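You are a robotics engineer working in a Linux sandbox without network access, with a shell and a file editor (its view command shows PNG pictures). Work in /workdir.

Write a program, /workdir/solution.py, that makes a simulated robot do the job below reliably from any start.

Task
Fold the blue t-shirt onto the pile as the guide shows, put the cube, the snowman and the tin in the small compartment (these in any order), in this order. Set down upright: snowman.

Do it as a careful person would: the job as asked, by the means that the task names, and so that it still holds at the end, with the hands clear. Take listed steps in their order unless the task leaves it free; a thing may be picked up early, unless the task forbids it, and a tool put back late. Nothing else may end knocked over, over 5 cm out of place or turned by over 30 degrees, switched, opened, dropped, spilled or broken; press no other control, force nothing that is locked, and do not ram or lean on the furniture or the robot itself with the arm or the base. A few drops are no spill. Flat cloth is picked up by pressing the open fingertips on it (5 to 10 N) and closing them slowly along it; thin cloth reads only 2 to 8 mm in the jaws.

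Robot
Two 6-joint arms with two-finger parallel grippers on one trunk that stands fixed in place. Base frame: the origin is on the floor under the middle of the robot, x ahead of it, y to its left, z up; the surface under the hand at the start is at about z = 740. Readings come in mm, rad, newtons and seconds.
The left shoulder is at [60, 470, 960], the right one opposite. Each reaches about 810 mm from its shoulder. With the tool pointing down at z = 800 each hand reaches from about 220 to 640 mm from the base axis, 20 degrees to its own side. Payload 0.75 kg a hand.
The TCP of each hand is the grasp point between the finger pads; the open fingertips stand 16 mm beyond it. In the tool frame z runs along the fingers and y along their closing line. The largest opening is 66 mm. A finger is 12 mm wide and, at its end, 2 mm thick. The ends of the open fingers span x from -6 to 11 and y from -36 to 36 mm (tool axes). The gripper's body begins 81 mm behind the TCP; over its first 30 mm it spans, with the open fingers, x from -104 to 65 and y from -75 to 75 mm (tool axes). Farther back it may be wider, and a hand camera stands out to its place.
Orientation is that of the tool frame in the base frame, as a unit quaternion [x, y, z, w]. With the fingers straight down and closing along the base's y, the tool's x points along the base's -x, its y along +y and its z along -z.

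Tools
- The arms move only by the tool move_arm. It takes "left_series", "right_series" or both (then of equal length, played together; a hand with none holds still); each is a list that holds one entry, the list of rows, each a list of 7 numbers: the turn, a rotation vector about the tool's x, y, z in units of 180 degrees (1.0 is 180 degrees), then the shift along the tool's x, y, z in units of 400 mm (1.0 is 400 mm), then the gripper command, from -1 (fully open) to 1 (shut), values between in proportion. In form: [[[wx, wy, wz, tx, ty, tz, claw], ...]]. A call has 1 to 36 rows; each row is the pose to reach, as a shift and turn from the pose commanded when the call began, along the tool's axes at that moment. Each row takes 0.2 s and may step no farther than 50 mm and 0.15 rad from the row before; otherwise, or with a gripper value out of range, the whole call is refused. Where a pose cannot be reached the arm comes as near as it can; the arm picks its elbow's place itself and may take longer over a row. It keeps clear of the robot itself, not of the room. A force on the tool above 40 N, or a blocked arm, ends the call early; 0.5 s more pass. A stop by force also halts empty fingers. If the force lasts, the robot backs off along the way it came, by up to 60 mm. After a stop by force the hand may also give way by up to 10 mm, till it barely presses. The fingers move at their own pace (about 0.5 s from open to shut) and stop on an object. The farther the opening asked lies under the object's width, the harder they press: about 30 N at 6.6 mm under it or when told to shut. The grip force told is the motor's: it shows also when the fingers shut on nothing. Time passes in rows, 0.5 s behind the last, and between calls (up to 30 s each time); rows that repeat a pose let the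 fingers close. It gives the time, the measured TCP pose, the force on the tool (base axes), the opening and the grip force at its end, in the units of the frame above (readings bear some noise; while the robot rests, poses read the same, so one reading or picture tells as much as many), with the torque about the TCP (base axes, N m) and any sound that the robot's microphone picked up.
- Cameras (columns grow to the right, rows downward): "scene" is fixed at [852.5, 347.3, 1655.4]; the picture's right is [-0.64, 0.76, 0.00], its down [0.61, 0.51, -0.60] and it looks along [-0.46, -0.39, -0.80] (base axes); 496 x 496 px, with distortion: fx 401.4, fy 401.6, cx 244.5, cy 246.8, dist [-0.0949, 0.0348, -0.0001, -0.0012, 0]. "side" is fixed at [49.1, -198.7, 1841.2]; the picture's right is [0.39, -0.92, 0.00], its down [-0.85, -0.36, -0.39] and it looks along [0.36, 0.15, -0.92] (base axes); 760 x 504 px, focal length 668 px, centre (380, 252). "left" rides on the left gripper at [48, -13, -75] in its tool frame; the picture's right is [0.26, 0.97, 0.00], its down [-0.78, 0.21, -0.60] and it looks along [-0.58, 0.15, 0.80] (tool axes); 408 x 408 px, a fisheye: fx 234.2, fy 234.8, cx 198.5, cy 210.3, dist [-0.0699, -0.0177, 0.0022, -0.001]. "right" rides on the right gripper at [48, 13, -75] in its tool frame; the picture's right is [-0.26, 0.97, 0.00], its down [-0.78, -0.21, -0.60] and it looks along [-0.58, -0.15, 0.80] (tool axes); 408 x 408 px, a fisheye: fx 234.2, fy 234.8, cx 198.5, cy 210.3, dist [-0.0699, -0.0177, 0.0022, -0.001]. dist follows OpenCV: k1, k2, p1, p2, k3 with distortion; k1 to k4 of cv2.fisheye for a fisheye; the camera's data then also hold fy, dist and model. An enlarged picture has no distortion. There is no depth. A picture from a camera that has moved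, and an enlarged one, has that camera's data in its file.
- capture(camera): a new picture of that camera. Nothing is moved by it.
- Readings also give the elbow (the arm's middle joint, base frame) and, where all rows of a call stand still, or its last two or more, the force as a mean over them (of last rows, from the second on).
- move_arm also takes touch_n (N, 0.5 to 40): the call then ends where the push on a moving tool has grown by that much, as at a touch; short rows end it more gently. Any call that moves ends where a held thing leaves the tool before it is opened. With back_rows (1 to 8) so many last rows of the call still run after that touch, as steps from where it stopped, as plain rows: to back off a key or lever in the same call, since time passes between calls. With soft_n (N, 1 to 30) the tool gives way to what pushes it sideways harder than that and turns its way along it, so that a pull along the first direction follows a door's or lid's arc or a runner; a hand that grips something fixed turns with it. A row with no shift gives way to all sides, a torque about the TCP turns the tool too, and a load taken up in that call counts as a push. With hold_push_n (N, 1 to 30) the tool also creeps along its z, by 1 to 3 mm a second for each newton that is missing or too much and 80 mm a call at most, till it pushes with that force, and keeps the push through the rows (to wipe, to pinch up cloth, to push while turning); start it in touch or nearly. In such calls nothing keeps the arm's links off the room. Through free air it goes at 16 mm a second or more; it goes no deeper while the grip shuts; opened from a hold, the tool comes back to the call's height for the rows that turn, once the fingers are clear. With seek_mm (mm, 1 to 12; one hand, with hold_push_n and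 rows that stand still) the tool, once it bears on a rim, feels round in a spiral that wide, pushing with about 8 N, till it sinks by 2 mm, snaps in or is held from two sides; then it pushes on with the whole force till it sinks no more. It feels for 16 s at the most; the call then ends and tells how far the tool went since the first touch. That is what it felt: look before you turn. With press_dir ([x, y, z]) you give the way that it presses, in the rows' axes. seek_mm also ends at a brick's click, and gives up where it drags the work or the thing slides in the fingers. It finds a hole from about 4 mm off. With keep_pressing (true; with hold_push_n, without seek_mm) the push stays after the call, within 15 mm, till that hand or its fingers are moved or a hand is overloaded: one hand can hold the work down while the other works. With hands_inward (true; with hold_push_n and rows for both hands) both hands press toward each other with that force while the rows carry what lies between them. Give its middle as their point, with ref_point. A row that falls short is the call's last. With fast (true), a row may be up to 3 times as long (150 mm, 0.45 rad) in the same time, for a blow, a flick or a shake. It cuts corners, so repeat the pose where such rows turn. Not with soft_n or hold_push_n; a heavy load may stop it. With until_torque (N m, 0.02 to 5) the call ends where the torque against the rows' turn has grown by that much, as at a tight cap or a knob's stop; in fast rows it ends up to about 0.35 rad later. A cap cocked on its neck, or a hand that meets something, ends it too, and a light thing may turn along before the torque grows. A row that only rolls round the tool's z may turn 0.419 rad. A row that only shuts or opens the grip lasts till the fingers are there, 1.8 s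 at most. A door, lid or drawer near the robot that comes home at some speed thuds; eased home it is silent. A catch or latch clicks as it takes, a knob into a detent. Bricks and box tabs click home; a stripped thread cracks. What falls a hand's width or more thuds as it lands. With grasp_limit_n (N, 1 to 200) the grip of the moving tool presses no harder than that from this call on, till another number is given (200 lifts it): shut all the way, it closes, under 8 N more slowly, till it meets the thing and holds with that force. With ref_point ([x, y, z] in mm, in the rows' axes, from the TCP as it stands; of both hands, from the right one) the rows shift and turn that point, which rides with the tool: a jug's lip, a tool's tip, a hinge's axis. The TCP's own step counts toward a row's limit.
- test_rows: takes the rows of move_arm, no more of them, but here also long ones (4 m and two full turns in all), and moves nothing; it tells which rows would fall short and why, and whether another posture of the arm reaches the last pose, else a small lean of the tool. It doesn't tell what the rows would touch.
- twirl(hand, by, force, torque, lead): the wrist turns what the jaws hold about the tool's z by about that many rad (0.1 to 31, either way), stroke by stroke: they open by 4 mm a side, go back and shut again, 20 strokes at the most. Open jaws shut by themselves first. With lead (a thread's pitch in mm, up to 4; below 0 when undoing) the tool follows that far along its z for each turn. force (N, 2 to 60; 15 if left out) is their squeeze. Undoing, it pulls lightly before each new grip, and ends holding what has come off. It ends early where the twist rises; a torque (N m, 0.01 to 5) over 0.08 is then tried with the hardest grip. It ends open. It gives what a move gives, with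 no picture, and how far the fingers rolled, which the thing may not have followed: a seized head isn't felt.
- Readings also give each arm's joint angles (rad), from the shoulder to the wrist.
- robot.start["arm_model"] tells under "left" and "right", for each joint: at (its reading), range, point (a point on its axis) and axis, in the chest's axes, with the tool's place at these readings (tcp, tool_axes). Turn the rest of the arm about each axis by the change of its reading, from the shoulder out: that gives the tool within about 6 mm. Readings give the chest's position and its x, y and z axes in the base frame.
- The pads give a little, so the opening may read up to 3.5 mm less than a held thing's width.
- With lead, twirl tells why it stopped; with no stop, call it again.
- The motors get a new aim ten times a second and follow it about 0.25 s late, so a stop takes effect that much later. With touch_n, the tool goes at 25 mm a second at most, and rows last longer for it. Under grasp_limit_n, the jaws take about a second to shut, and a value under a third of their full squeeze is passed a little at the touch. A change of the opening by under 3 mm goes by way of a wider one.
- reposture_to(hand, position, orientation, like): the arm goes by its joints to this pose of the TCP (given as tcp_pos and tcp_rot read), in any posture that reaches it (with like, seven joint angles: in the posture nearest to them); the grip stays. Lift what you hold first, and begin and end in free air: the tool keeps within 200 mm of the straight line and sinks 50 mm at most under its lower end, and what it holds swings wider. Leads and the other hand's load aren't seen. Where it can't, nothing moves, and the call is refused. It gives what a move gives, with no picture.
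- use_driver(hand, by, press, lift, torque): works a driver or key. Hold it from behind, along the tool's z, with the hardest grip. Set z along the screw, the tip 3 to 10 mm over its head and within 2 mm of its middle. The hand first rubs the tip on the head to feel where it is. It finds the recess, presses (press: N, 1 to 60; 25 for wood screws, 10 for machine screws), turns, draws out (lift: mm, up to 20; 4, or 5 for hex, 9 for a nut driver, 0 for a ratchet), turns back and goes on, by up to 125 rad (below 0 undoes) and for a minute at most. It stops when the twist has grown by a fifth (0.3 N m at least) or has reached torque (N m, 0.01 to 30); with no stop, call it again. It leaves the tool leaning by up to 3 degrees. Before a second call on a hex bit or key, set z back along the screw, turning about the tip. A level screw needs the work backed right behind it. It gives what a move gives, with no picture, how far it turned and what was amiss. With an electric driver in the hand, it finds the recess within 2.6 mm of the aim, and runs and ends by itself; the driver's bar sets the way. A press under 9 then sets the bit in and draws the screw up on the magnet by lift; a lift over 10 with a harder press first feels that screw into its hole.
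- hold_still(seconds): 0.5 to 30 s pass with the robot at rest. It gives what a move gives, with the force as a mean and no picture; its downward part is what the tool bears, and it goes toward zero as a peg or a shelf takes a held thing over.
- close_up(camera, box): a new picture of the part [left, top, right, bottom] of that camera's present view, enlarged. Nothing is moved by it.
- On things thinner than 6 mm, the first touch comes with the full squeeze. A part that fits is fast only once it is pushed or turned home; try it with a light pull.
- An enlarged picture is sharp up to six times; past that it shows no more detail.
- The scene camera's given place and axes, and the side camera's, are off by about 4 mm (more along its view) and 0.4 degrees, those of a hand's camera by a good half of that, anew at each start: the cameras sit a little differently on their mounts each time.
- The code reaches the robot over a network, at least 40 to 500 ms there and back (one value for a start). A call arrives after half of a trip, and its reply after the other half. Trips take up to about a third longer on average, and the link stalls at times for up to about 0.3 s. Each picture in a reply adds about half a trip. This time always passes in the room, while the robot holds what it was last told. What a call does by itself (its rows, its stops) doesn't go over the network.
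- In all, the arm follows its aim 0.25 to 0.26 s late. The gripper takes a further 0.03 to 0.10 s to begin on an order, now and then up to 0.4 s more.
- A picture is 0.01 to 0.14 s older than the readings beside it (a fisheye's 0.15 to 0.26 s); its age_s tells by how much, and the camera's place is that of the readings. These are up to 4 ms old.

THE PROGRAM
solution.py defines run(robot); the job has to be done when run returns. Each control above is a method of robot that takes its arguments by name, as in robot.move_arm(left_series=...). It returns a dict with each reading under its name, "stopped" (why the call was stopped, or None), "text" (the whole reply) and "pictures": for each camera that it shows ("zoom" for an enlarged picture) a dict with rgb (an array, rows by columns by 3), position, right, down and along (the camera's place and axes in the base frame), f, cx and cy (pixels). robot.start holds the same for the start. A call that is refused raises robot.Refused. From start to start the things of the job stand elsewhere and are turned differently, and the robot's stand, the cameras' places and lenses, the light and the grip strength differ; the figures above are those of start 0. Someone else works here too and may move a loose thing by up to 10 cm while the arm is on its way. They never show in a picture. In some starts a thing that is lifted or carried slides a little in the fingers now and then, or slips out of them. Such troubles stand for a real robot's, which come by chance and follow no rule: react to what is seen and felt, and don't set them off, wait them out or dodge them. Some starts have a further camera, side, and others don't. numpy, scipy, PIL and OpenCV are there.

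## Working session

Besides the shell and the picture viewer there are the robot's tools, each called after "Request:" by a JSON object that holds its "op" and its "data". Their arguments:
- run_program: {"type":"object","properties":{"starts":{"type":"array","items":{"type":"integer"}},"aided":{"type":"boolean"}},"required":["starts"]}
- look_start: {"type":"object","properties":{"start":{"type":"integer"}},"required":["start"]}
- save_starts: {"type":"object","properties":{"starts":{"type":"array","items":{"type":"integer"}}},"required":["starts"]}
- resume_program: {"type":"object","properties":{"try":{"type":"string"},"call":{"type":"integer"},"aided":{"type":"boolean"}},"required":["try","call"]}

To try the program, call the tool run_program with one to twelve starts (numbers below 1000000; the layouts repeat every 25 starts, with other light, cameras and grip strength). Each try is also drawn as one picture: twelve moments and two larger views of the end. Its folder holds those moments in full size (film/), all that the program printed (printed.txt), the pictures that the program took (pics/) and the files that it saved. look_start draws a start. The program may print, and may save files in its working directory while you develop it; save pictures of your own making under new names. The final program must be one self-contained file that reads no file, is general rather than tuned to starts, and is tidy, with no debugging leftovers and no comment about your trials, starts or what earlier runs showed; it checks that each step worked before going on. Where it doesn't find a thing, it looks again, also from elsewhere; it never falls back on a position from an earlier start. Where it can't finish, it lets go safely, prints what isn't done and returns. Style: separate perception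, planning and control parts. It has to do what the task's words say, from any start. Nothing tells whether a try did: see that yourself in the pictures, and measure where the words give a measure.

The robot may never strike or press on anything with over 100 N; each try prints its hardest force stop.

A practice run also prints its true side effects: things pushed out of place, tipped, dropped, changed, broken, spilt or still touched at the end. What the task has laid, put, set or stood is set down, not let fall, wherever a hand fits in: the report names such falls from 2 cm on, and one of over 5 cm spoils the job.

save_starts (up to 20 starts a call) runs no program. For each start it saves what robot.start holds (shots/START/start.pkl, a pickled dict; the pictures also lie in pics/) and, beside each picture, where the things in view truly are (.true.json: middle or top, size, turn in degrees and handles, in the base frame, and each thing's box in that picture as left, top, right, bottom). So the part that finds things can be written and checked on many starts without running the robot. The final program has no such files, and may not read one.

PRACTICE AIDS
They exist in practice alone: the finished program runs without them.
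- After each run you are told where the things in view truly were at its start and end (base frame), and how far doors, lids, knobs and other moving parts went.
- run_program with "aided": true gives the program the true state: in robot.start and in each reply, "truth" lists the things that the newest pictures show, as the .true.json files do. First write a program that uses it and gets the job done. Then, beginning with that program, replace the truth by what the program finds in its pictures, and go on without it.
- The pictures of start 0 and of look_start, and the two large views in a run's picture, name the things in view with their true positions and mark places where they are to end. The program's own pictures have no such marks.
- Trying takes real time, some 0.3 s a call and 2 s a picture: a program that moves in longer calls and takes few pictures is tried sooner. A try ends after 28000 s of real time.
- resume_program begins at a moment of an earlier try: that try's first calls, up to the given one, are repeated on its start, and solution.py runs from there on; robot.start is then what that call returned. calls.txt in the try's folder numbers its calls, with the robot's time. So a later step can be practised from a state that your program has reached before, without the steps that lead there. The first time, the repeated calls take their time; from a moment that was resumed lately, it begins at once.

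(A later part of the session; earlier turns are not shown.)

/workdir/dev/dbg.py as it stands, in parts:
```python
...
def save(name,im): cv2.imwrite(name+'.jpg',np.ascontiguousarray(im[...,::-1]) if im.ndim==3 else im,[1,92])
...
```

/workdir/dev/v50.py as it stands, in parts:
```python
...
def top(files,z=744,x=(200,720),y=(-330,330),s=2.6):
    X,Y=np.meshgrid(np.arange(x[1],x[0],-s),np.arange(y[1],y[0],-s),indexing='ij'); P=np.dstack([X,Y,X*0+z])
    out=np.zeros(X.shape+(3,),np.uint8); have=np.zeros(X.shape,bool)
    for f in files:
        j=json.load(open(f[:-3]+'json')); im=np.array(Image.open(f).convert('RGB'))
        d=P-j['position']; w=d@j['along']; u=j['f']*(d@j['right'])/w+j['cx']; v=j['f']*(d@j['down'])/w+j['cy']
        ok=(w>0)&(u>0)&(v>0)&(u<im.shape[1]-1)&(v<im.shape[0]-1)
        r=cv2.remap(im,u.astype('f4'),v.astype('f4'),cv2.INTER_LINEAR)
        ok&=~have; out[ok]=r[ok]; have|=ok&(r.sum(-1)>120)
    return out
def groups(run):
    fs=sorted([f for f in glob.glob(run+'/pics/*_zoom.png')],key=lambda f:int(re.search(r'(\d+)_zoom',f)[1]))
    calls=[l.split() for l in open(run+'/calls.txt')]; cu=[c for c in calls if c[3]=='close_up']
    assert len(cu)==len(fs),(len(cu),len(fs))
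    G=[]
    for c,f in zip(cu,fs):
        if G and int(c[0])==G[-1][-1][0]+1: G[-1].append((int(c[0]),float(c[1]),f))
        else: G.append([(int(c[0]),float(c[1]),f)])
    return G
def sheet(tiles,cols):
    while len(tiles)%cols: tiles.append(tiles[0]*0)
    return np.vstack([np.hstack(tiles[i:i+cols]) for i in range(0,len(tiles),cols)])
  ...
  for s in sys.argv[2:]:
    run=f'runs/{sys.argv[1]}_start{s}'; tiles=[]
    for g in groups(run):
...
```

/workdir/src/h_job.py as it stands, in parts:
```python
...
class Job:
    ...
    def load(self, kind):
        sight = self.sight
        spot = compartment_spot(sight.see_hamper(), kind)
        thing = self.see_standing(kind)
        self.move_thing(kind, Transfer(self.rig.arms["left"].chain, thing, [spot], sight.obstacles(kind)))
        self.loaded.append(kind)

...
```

View /tmp/piles.png

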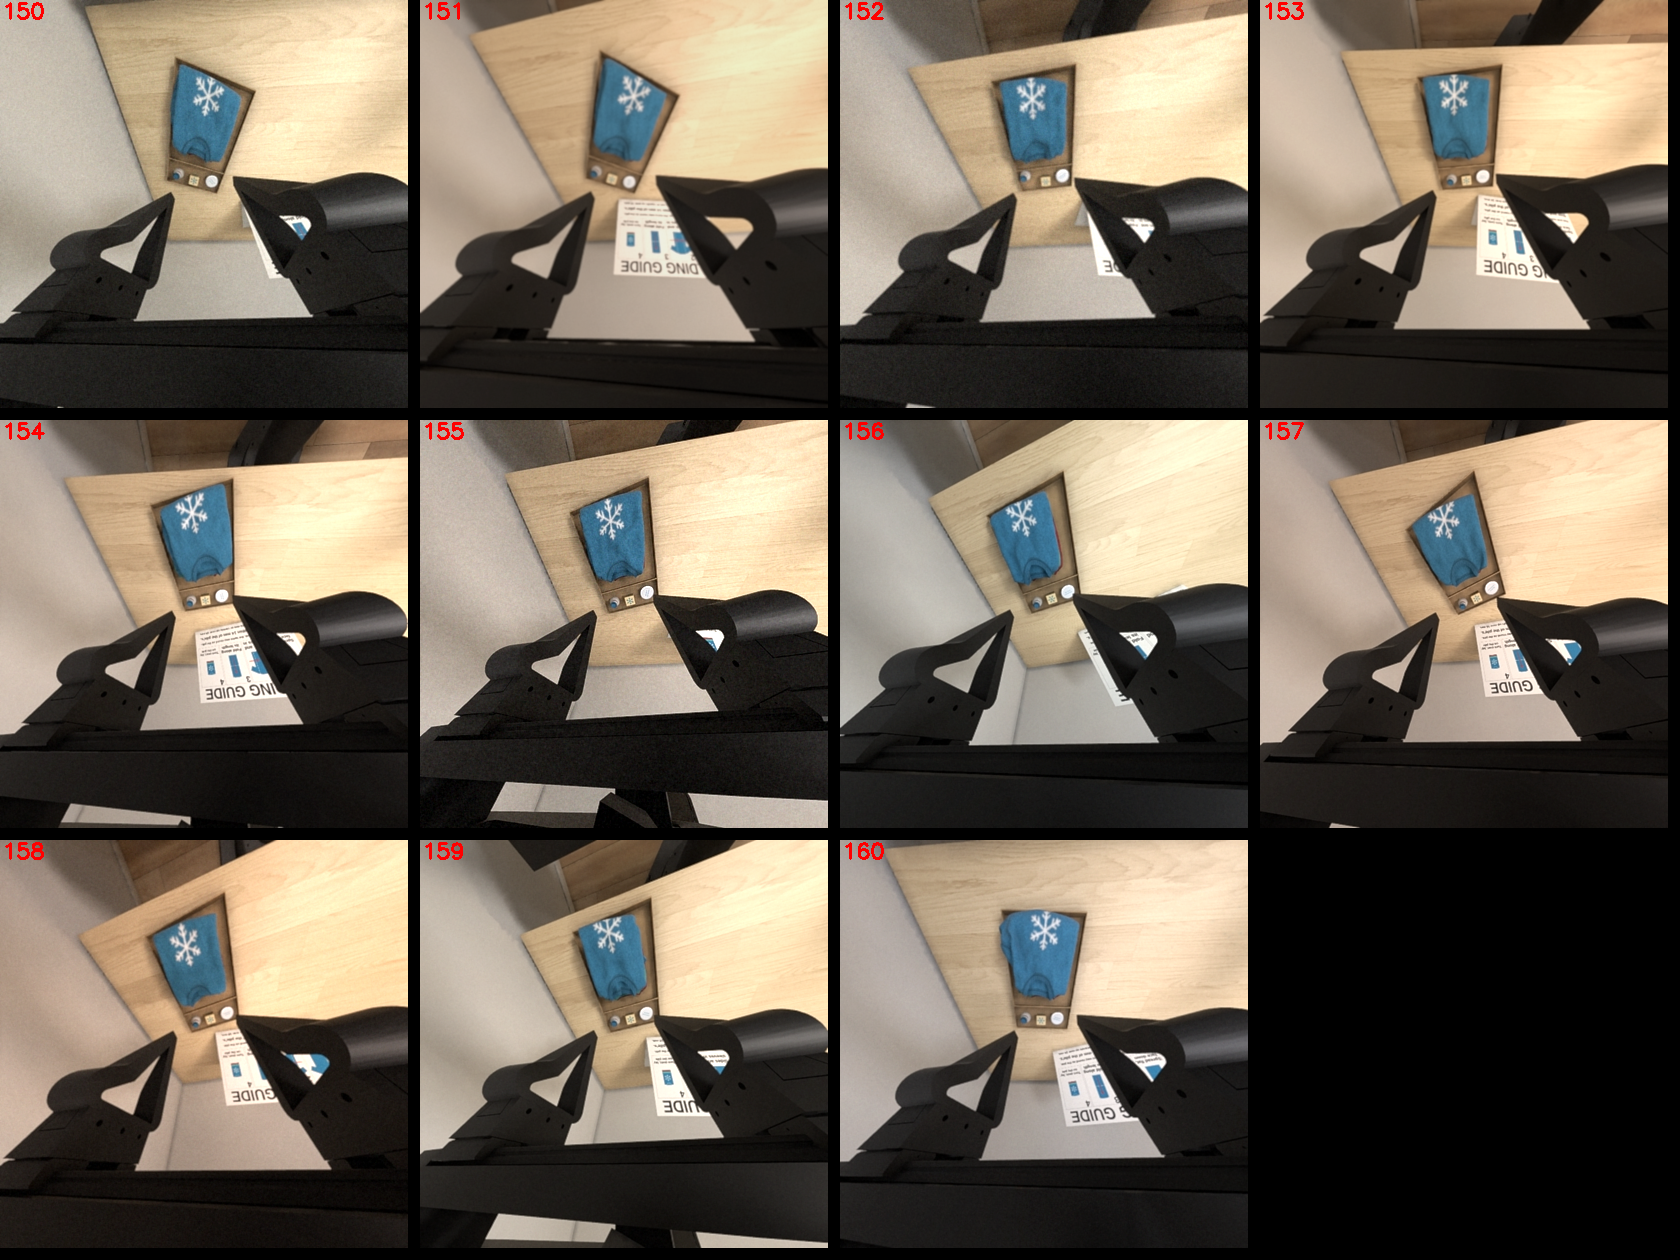

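View /tmp/seq161.png

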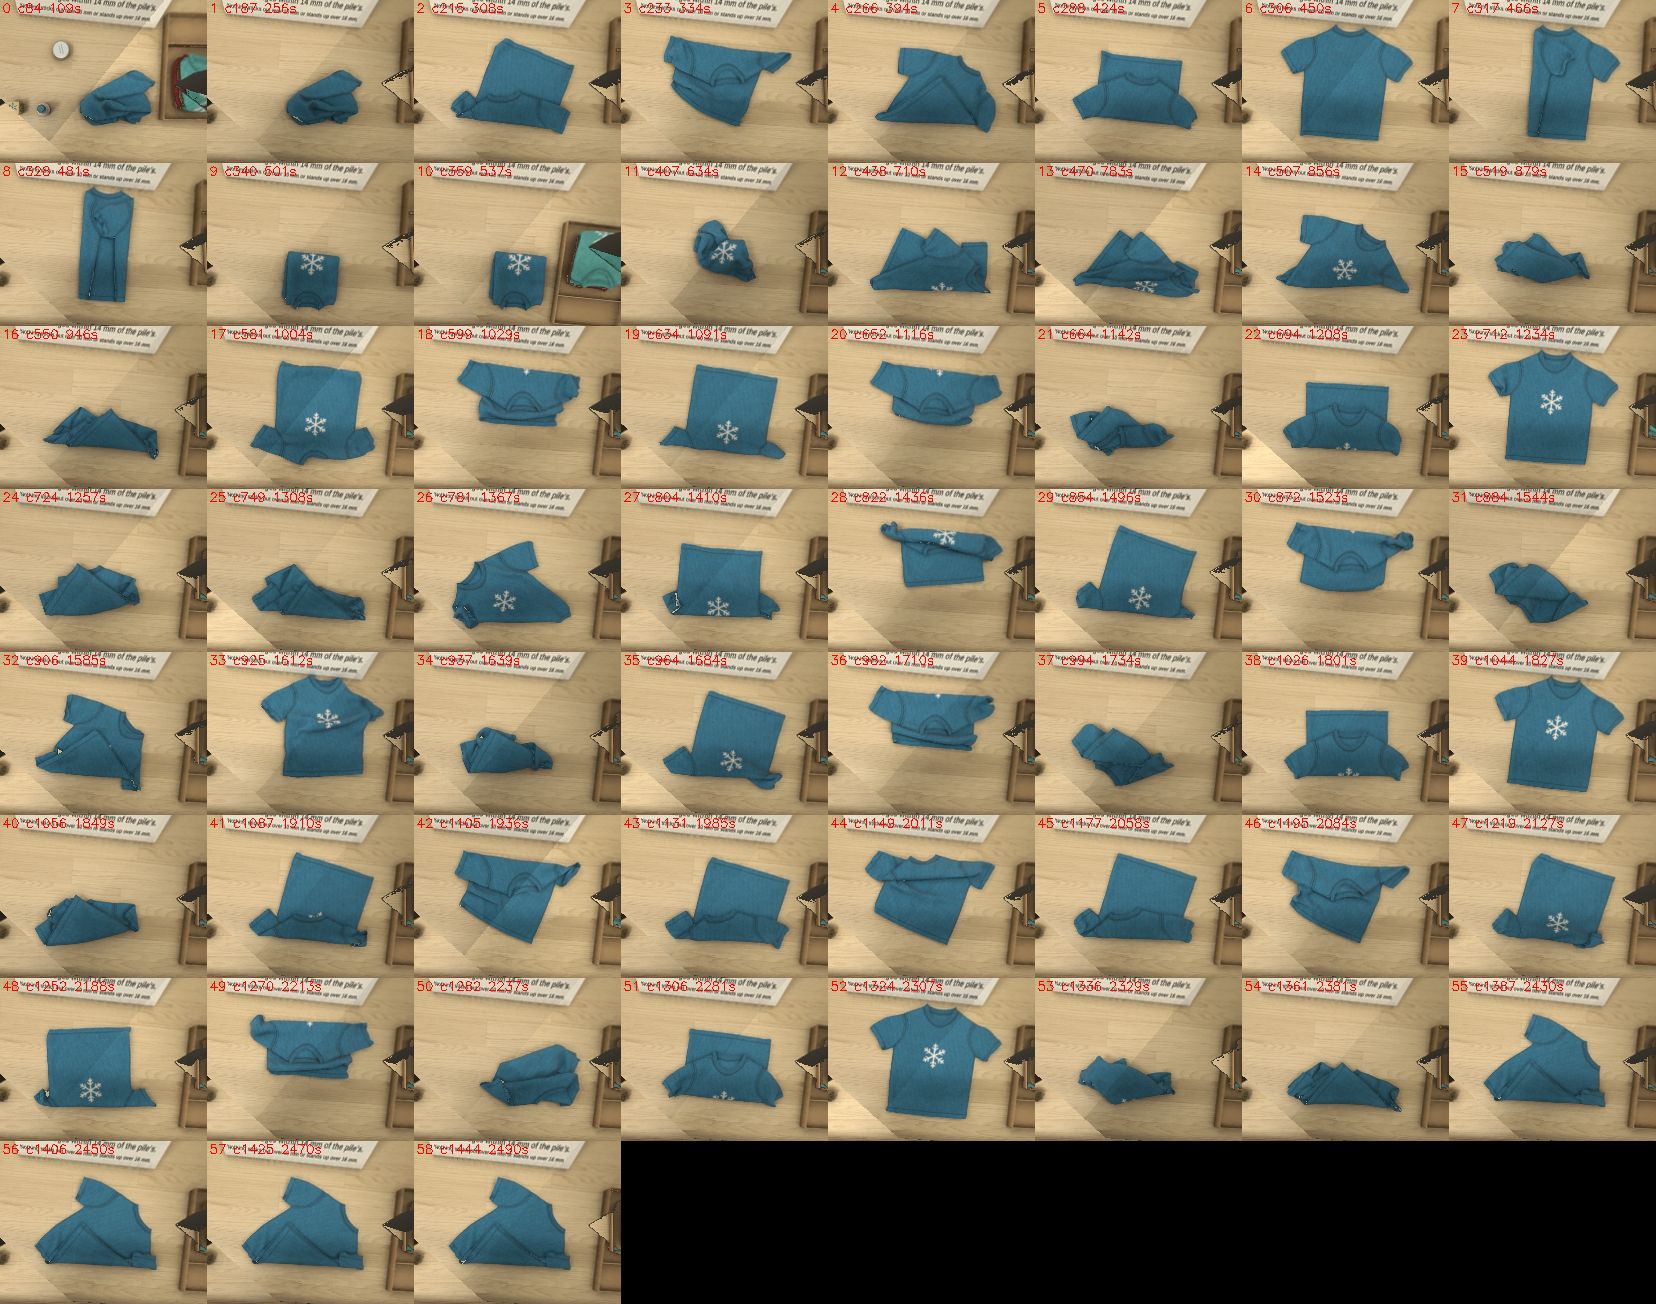

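View /tmp/seq160.png

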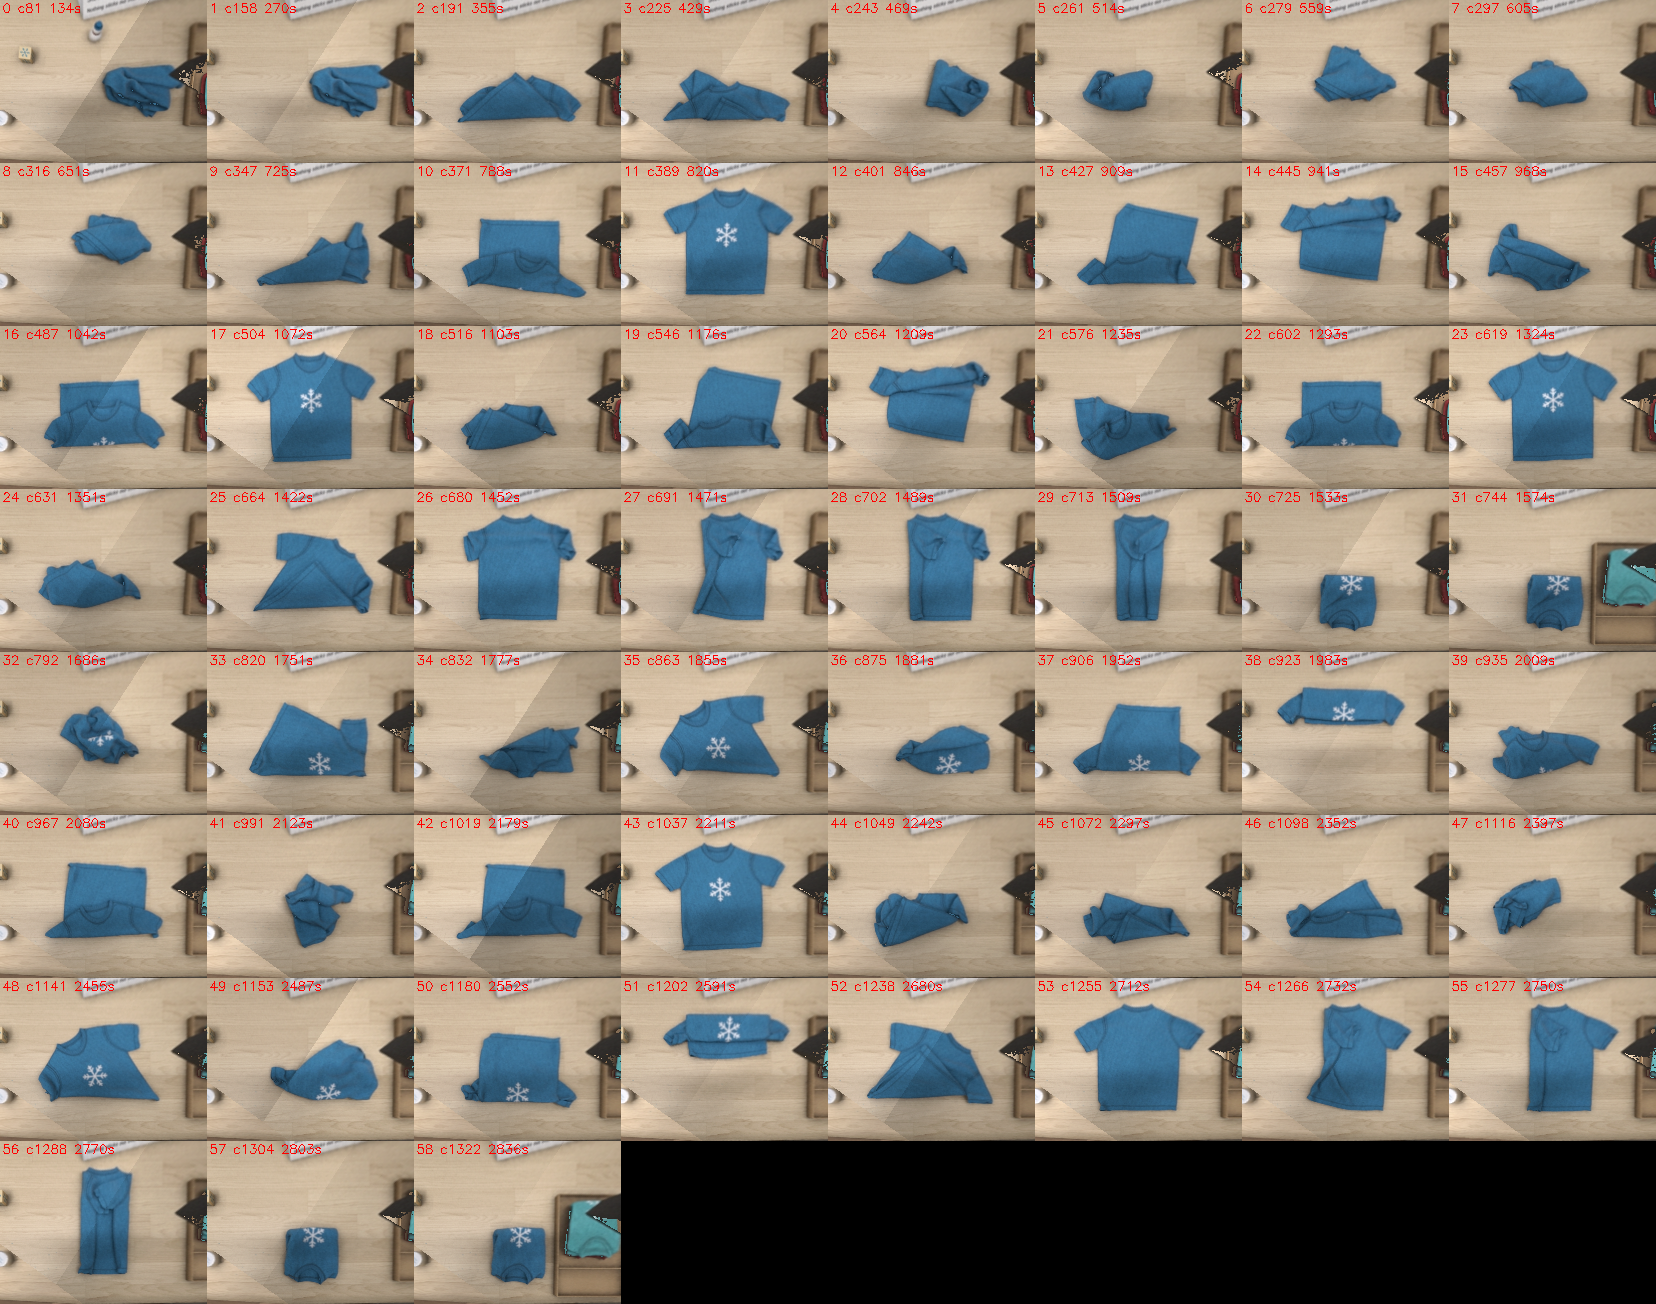

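View /tmp/seq151.png

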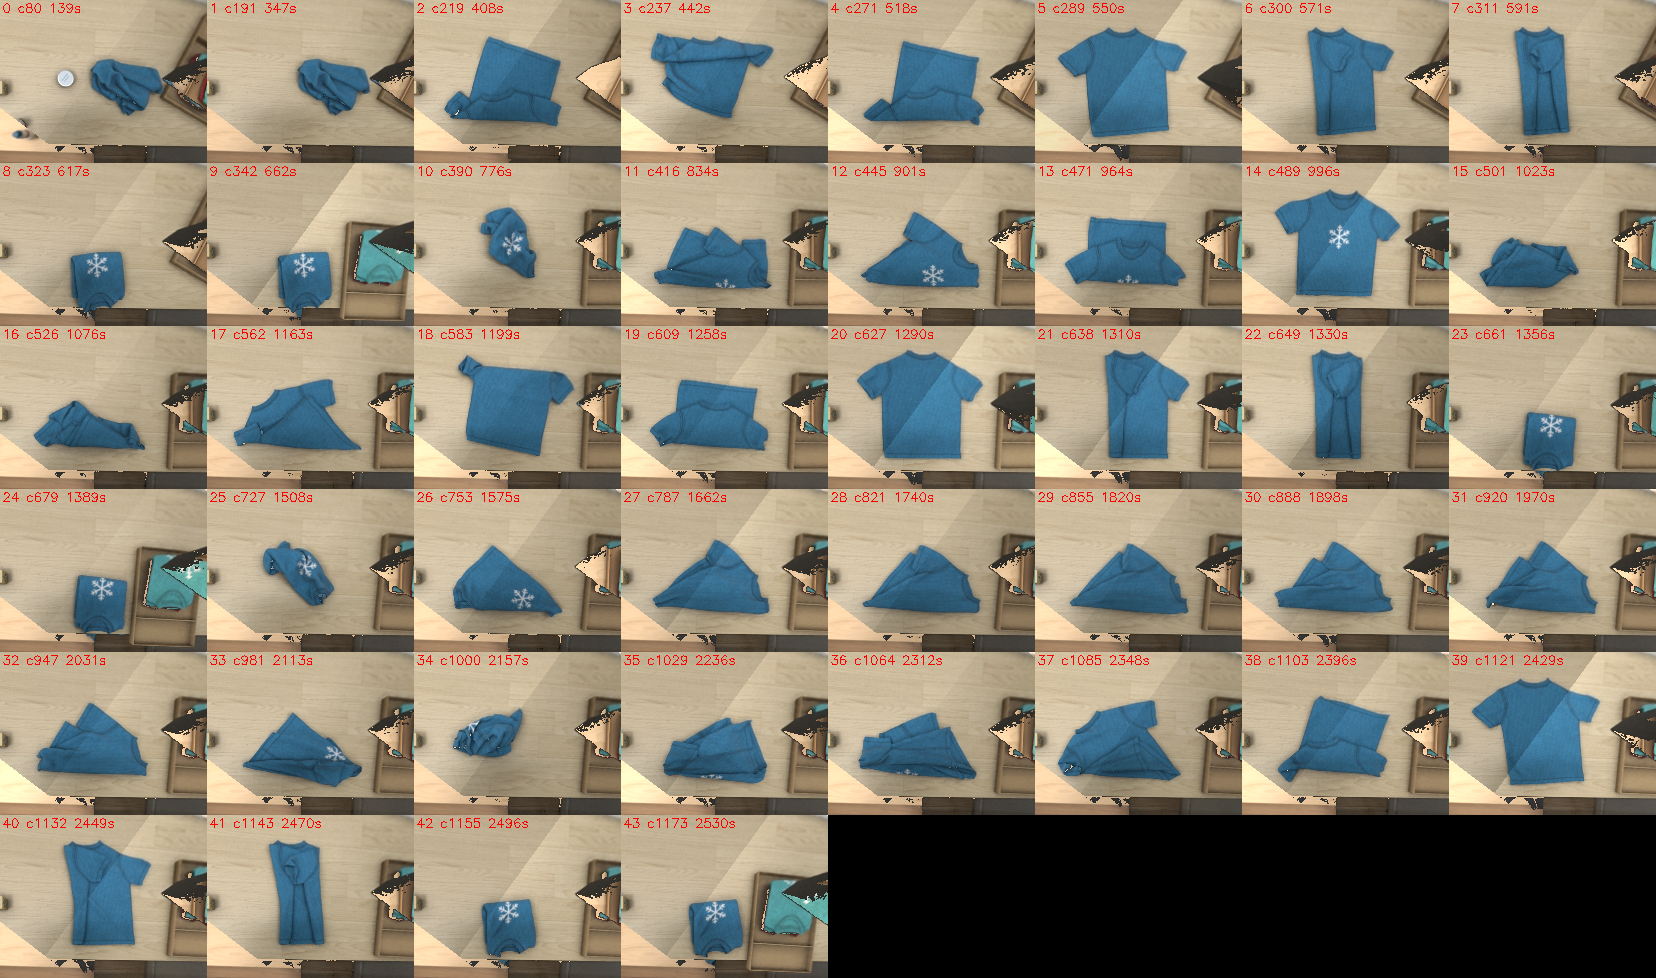

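```bash
cd /workdir && python - <<'E'
from PIL import Image
ims=[Image.open(f'/tmp/seq{s}.png') for s in (156,153,159,155)]
W=ims[0].size[0]; H=sum(i.size[1] for i in ims)
o=Image.new('RGB',(W,H)); y=0
for i in ims: o.paste(i,(0,y)); y+=i.size[1]
o.resize((W*4//5,H*4//5)).save('/tmp/seqs.png')
E
grep -n "class Garment" -A75 src/d_things.py; grep -n "def top_garment" -A16 src/d_things.py
```

```text
97:def top_garment(pile, pictures, z, colour):
98-    """What covers the middle of the pile with this colour, or None."""
99-    grid = Grid.around(pile.origin, 150)
100-    points = grid.where(filled(largest(footprint(grid, [pictures], z, colour))))
101-    return Folded(points, pile.angle) if (np.abs(pile.local(points)) < 60).all(1).sum() > 2500 else None
102-
103-
104-# ======================================================================================================================
105-# Perception: the table's edge, the guide and the small things
106-# ======================================================================================================================
107-
108-def table_edge(pictures):
109-    """The x of the table's near edge: where, toward the robot, the light first falls off across a whole row."""
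110-    grid, drops = Grid((165, 400), (-200, 200)), []
111-    for picture in pictures:
112-        image, seen = grid.view([picture], TABLE)
113-        light = np.log(image[..., 0] + 5.0)
```

View /tmp/seqs.png

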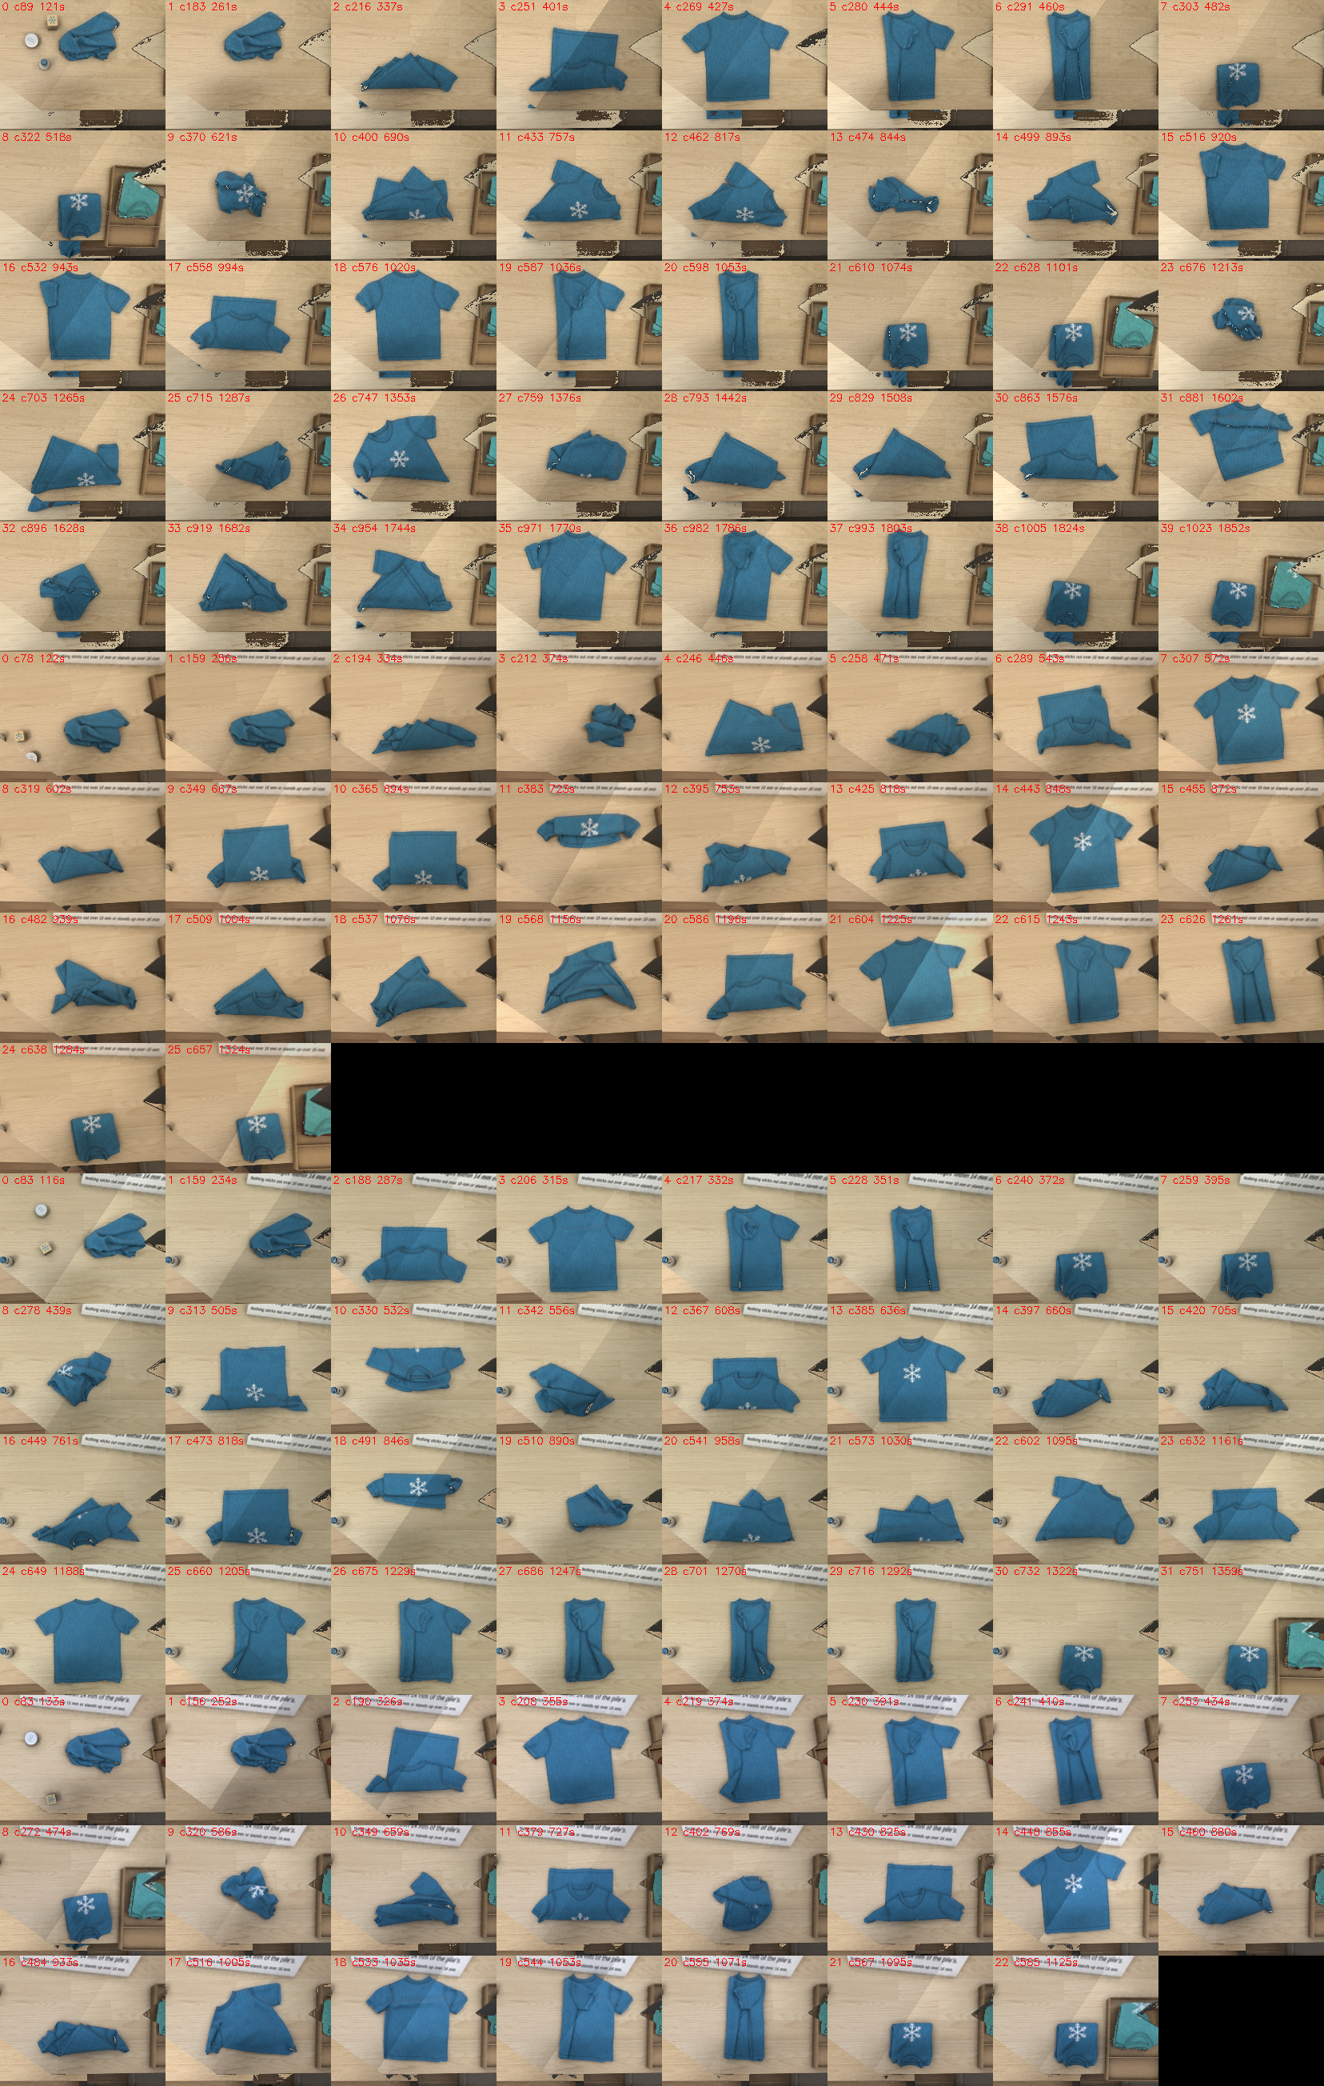

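```bash
cd /workdir && sed -n 1,102p src/d_things.py && cat > dev/v52.py <<'E'
import sys; sys.path.insert(0,'dev')
from v50 import *
tiles=[]
for s in sys.argv[2:]:
    run=f'runs/{sys.argv[1]}_start{s}'; G=groups(run)
    calls=[l.split() for l in open(run+'/calls.txt')]
    for i,g in enumerate(G):
        if len(g)==4 and i+1<len(G) and len(G[i+1])==1 and i>3:
            j=json.load(open(G[i+1][0][2][:-3]+'json'))
            if j['position'][2]>1080 and len(G[i-1])==1 and json.load(open(G[i-1][0][2][:-3]+'json'))['position'][1]<0 and g[0][1]>380:
                for k,z in ((i-1,776),(i+1,796)):
                    jj=json.load(open(G[k][0][2][:-3]+'json'))
                    if k==i-1: 
                        p=np.array(jj['position']); 
                    t=top([G[k][0][2]],z,(240,560),(-400,-80),1.3) 
                    t=np.clip(t*(200/max(np.percentile(t,85),1)),0,255).astype('u1')
                    cv2.putText(t,f'{s} c{G[k][0][0]}',(2,14),0,0.5,(255,0,0),1)
                    if k==i+1: tiles.append(t)
Image.fromarray(sheet(tiles,6)).save('/tmp/piles.png')
E
python dev/v52.py 030 150 151 152 153 154 155 156 157 158 159 160 161; sed -n 236,282p runs/030_start159/calls.txt | awk '{printf "%s:%s:%s ",$1,$2,$4}'
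```

```text
# ======================================================================================================================
# Perception: the hamper and its pile
# ======================================================================================================================

class Hamper(Frame):
    """The hamper as seen from above. Its frame runs from its middle toward the small compartment."""

    LENGTH, WIDTH, FLOOR, RIM, PILE_TOP = 320.0, 220.0, TABLE + 4, TABLE + 24, TABLE + 44
    DIVIDER, COMPARTMENT, PILE = 70.0, 114.0, -48.0

    def __init__(self, pictures, pile, table_edge, expected_angle):
        grid, levels = Grid.around(pile, 260), []
        for z in (self.RIM, TABLE):
            image, seen = grid.view(pictures, z)
            red, _, light = np.moveaxis(tints(image), -1, 0)
            seen &= grid.points(z)[..., 0] > table_edge + 6
            hidden = ~seen | grow(grow(light < np.median(light[seen]) - 1.2, -3), 6)
            levels.append(np.where(hidden, np.nan, light - 2 * np.abs(red - pictures[0].wood[0])))
        rim, normals = self.rim(8.0)

        def contrast(pose, depth):
            """How much more the outside is like the table than the inside. A wall that shows ends on the table."""
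            frame = Frame(pose[:2], pose[2])
            shows = ((frame.local(pictures[0].position) - rim) * normals).sum(1) > 0
            points = frame.world(*(rim + np.multiply.outer([depth, -depth, -depth - 4], normals)).transpose(2, 0, 1))
            outside, *inside = np.where(shows, *[grid.value(level, points) for level in levels[::-1]])
            return np.nan_to_num(np.clip(outside - np.mean(inside, 0), -0.15, 0.35)).mean()

        poses = [(*Frame(pile, angle).world(u - self.PILE, v), angle)
                 for angle in range(0, 360, 3) for u in (-16, -8, 0, 8, 16) for v in (-16, -8, 0, 8, 16)]
        best = np.array(max(poses, key=lambda pose: contrast(pose, 7.0)
                            - 0.04 * (expected_angle is not None and abs(wrap(pose[2] - expected_angle)) > 90)))
        for step, depth in ((2.0, 4.0), (1.0, 2.0), (0.4, 1.5)):
            poses = best + (np.array(list(np.ndindex(7, 7, 7))) - 3) * (step, step, step / 3)
            best = max(poses, key=lambda pose: contrast(pose, depth))
        self.contrast = contrast(best, 2.0)
        super().__init__(best[:2], wrap(best[2] - 90) + 90)

    def distance(self, point):
        """How far a point lies outside the rim; below zero inside."""
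        return (np.abs(self.local(point)) - (self.LENGTH / 2, self.WIDTH / 2)).max(-1)

    def in_compartment(self, point):
        return self.distance(point) < -10 and self.local(point)[0] > self.DIVIDER + 10

    @classmethod
    def rim(cls, pitch):
        """Points along the rim, as u and v, and the way out at each."""
        half, points, normals = np.array([cls.LENGTH, cls.WIDTH]) / 2, [], []
        for normal in np.array([(1, 0), (0, 1), (-1, 0), (0, -1)]):
            reach = np.abs(left_of(normal)) @ half
            for along in np.arange(-reach, reach, pitch):
                points.append(normal * half + along * left_of(normal))
                normals.append(normal)
        return np.array(points), np.array(normals)


def find_hamper(pictures, centre, stacked, *known):
    """Fits the hamper's rim round the pile, whose top may be its own or the shirt. Gives the better fit, or None."""
    grid, fits = Grid.around(centre, 260, 2.0), []
    own, shirt = [footprint(grid, [pictures], Hamper.PILE_TOP, colour) for colour in (PILE_COLOUR, SHIRT_COLOUR)]
    for top in (own | shirt, own) if stacked else (own, own | shirt):
        top = filled(largest(grow(top, -4 / grid.pitch)))
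        if top.sum() * grid.pitch ** 2 > 6000 and not (fits and fits[0].contrast > 0.18):
            fits.append(Hamper(pictures, grid.where(top).mean(0), *known))
    return max(fits, key=lambda fit: fit.contrast, default=None)


class Folded(Shape):
    """A folded garment's outline. Its frame runs from the middle of its bounds toward the collar."""

    LENGTH, WIDTH = 178.0, 163.0

    def __init__(self, points, angle):
        super().__init__(points, Frame(points.mean(0), angle))
        self.centre_on_sides(self.u.min() + 25, self.u.max() - 45)
        low, high = np.percentile(self.u, [0.3, 99.9])
        self.set_frame(Frame(self.frame.world((low + high) / 2, 0), self.frame.angle))
        self.length, self.width = high - low, float(np.ptp(np.percentile(self.v, [0.5, 99.5])))

    def overhangs(self, pile):
        """By how much it reaches past each edge of a pile that has this frame: fold, right side, collar, left side."""
        low, high = np.percentile(pile.local(self.points), [0.3, 99.7], axis=0)
        return np.r_[-low, high] - np.tile([self.LENGTH, self.WIDTH], 2) / 2

    def faults(self, pile, tolerance):
        """What keeps it from lying neatly on a pile with this frame. Its outline shows a little wider than it is."""
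        overhangs = self.overhangs(pile)
        checks = {"it reaches past the pile's edge": overhangs.max() > tolerance,
                  "it falls short of the pile's edge": overhangs.min() < -tolerance,
                  "it is not of the pile's size": np.abs(overhangs[:2] + overhangs[2:] - (0, 5)).max() > tolerance,
                  "it lies askew": abs(wrap(self.frame.angle - pile.angle)) > 8,
                  "it is not square": len(self.points) < 0.8 * self.length * self.width}
        return [fault for fault, found in checks.items() if found]


def top_garment(pile, pictures, z, colour):
    """What covers the middle of the pile with this colour, or None."""
    grid = Grid.around(pile.origin, 150)
    points = grid.where(filled(largest(footprint(grid, [pictures], z, colour))))
    return Folded(points, pile.angle) if (np.abs(pile.local(points)) < 60).all(1).sum() > 2500 else None

236:366.2:move_arm 237:368.4:move_arm 238:370.9:move_arm 239:372.1:hold_still 240:372.3:close_up 241:372.5:close_up 242:372.8:close_up 243:373.1:close_up 244:375.9:move_arm 245:378.4:move_arm 246:379.6:hold_still 247:379.8:close_up 248:382.0:move_arm 249:383.2:hold_still 250:383.4:close_up 251:384.9:move_arm 252:386.1:hold_still 253:386.3:close_up 254:388.5:move_arm 255:389.7:hold_still 256:389.9:close_up 257:393.9:move_arm 258:395.1:hold_still 259:395.3:close_up 260:395.5:close_up 261:395.8:close_up 262:396.1:close_up 263:398.8:move_arm 264:402.4:move_arm 265:403.7:move_arm 266:412.3:move_arm 267:413.2:move_arm 268:421.2:move_arm 269:422.5:move_arm 270:425.2:move_arm 271:426.4:hold_still 272:426.6:close_up 273:429.1:move_arm 274:433.3:move_arm 275:435.4:move_arm 276:437.9:move_arm 277:439.1:hold_still 278:439.2:close_up 279:439.5:close_up 280:439.8:close_up 281:440.1:close_up 282:442.8:move_arm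 
```

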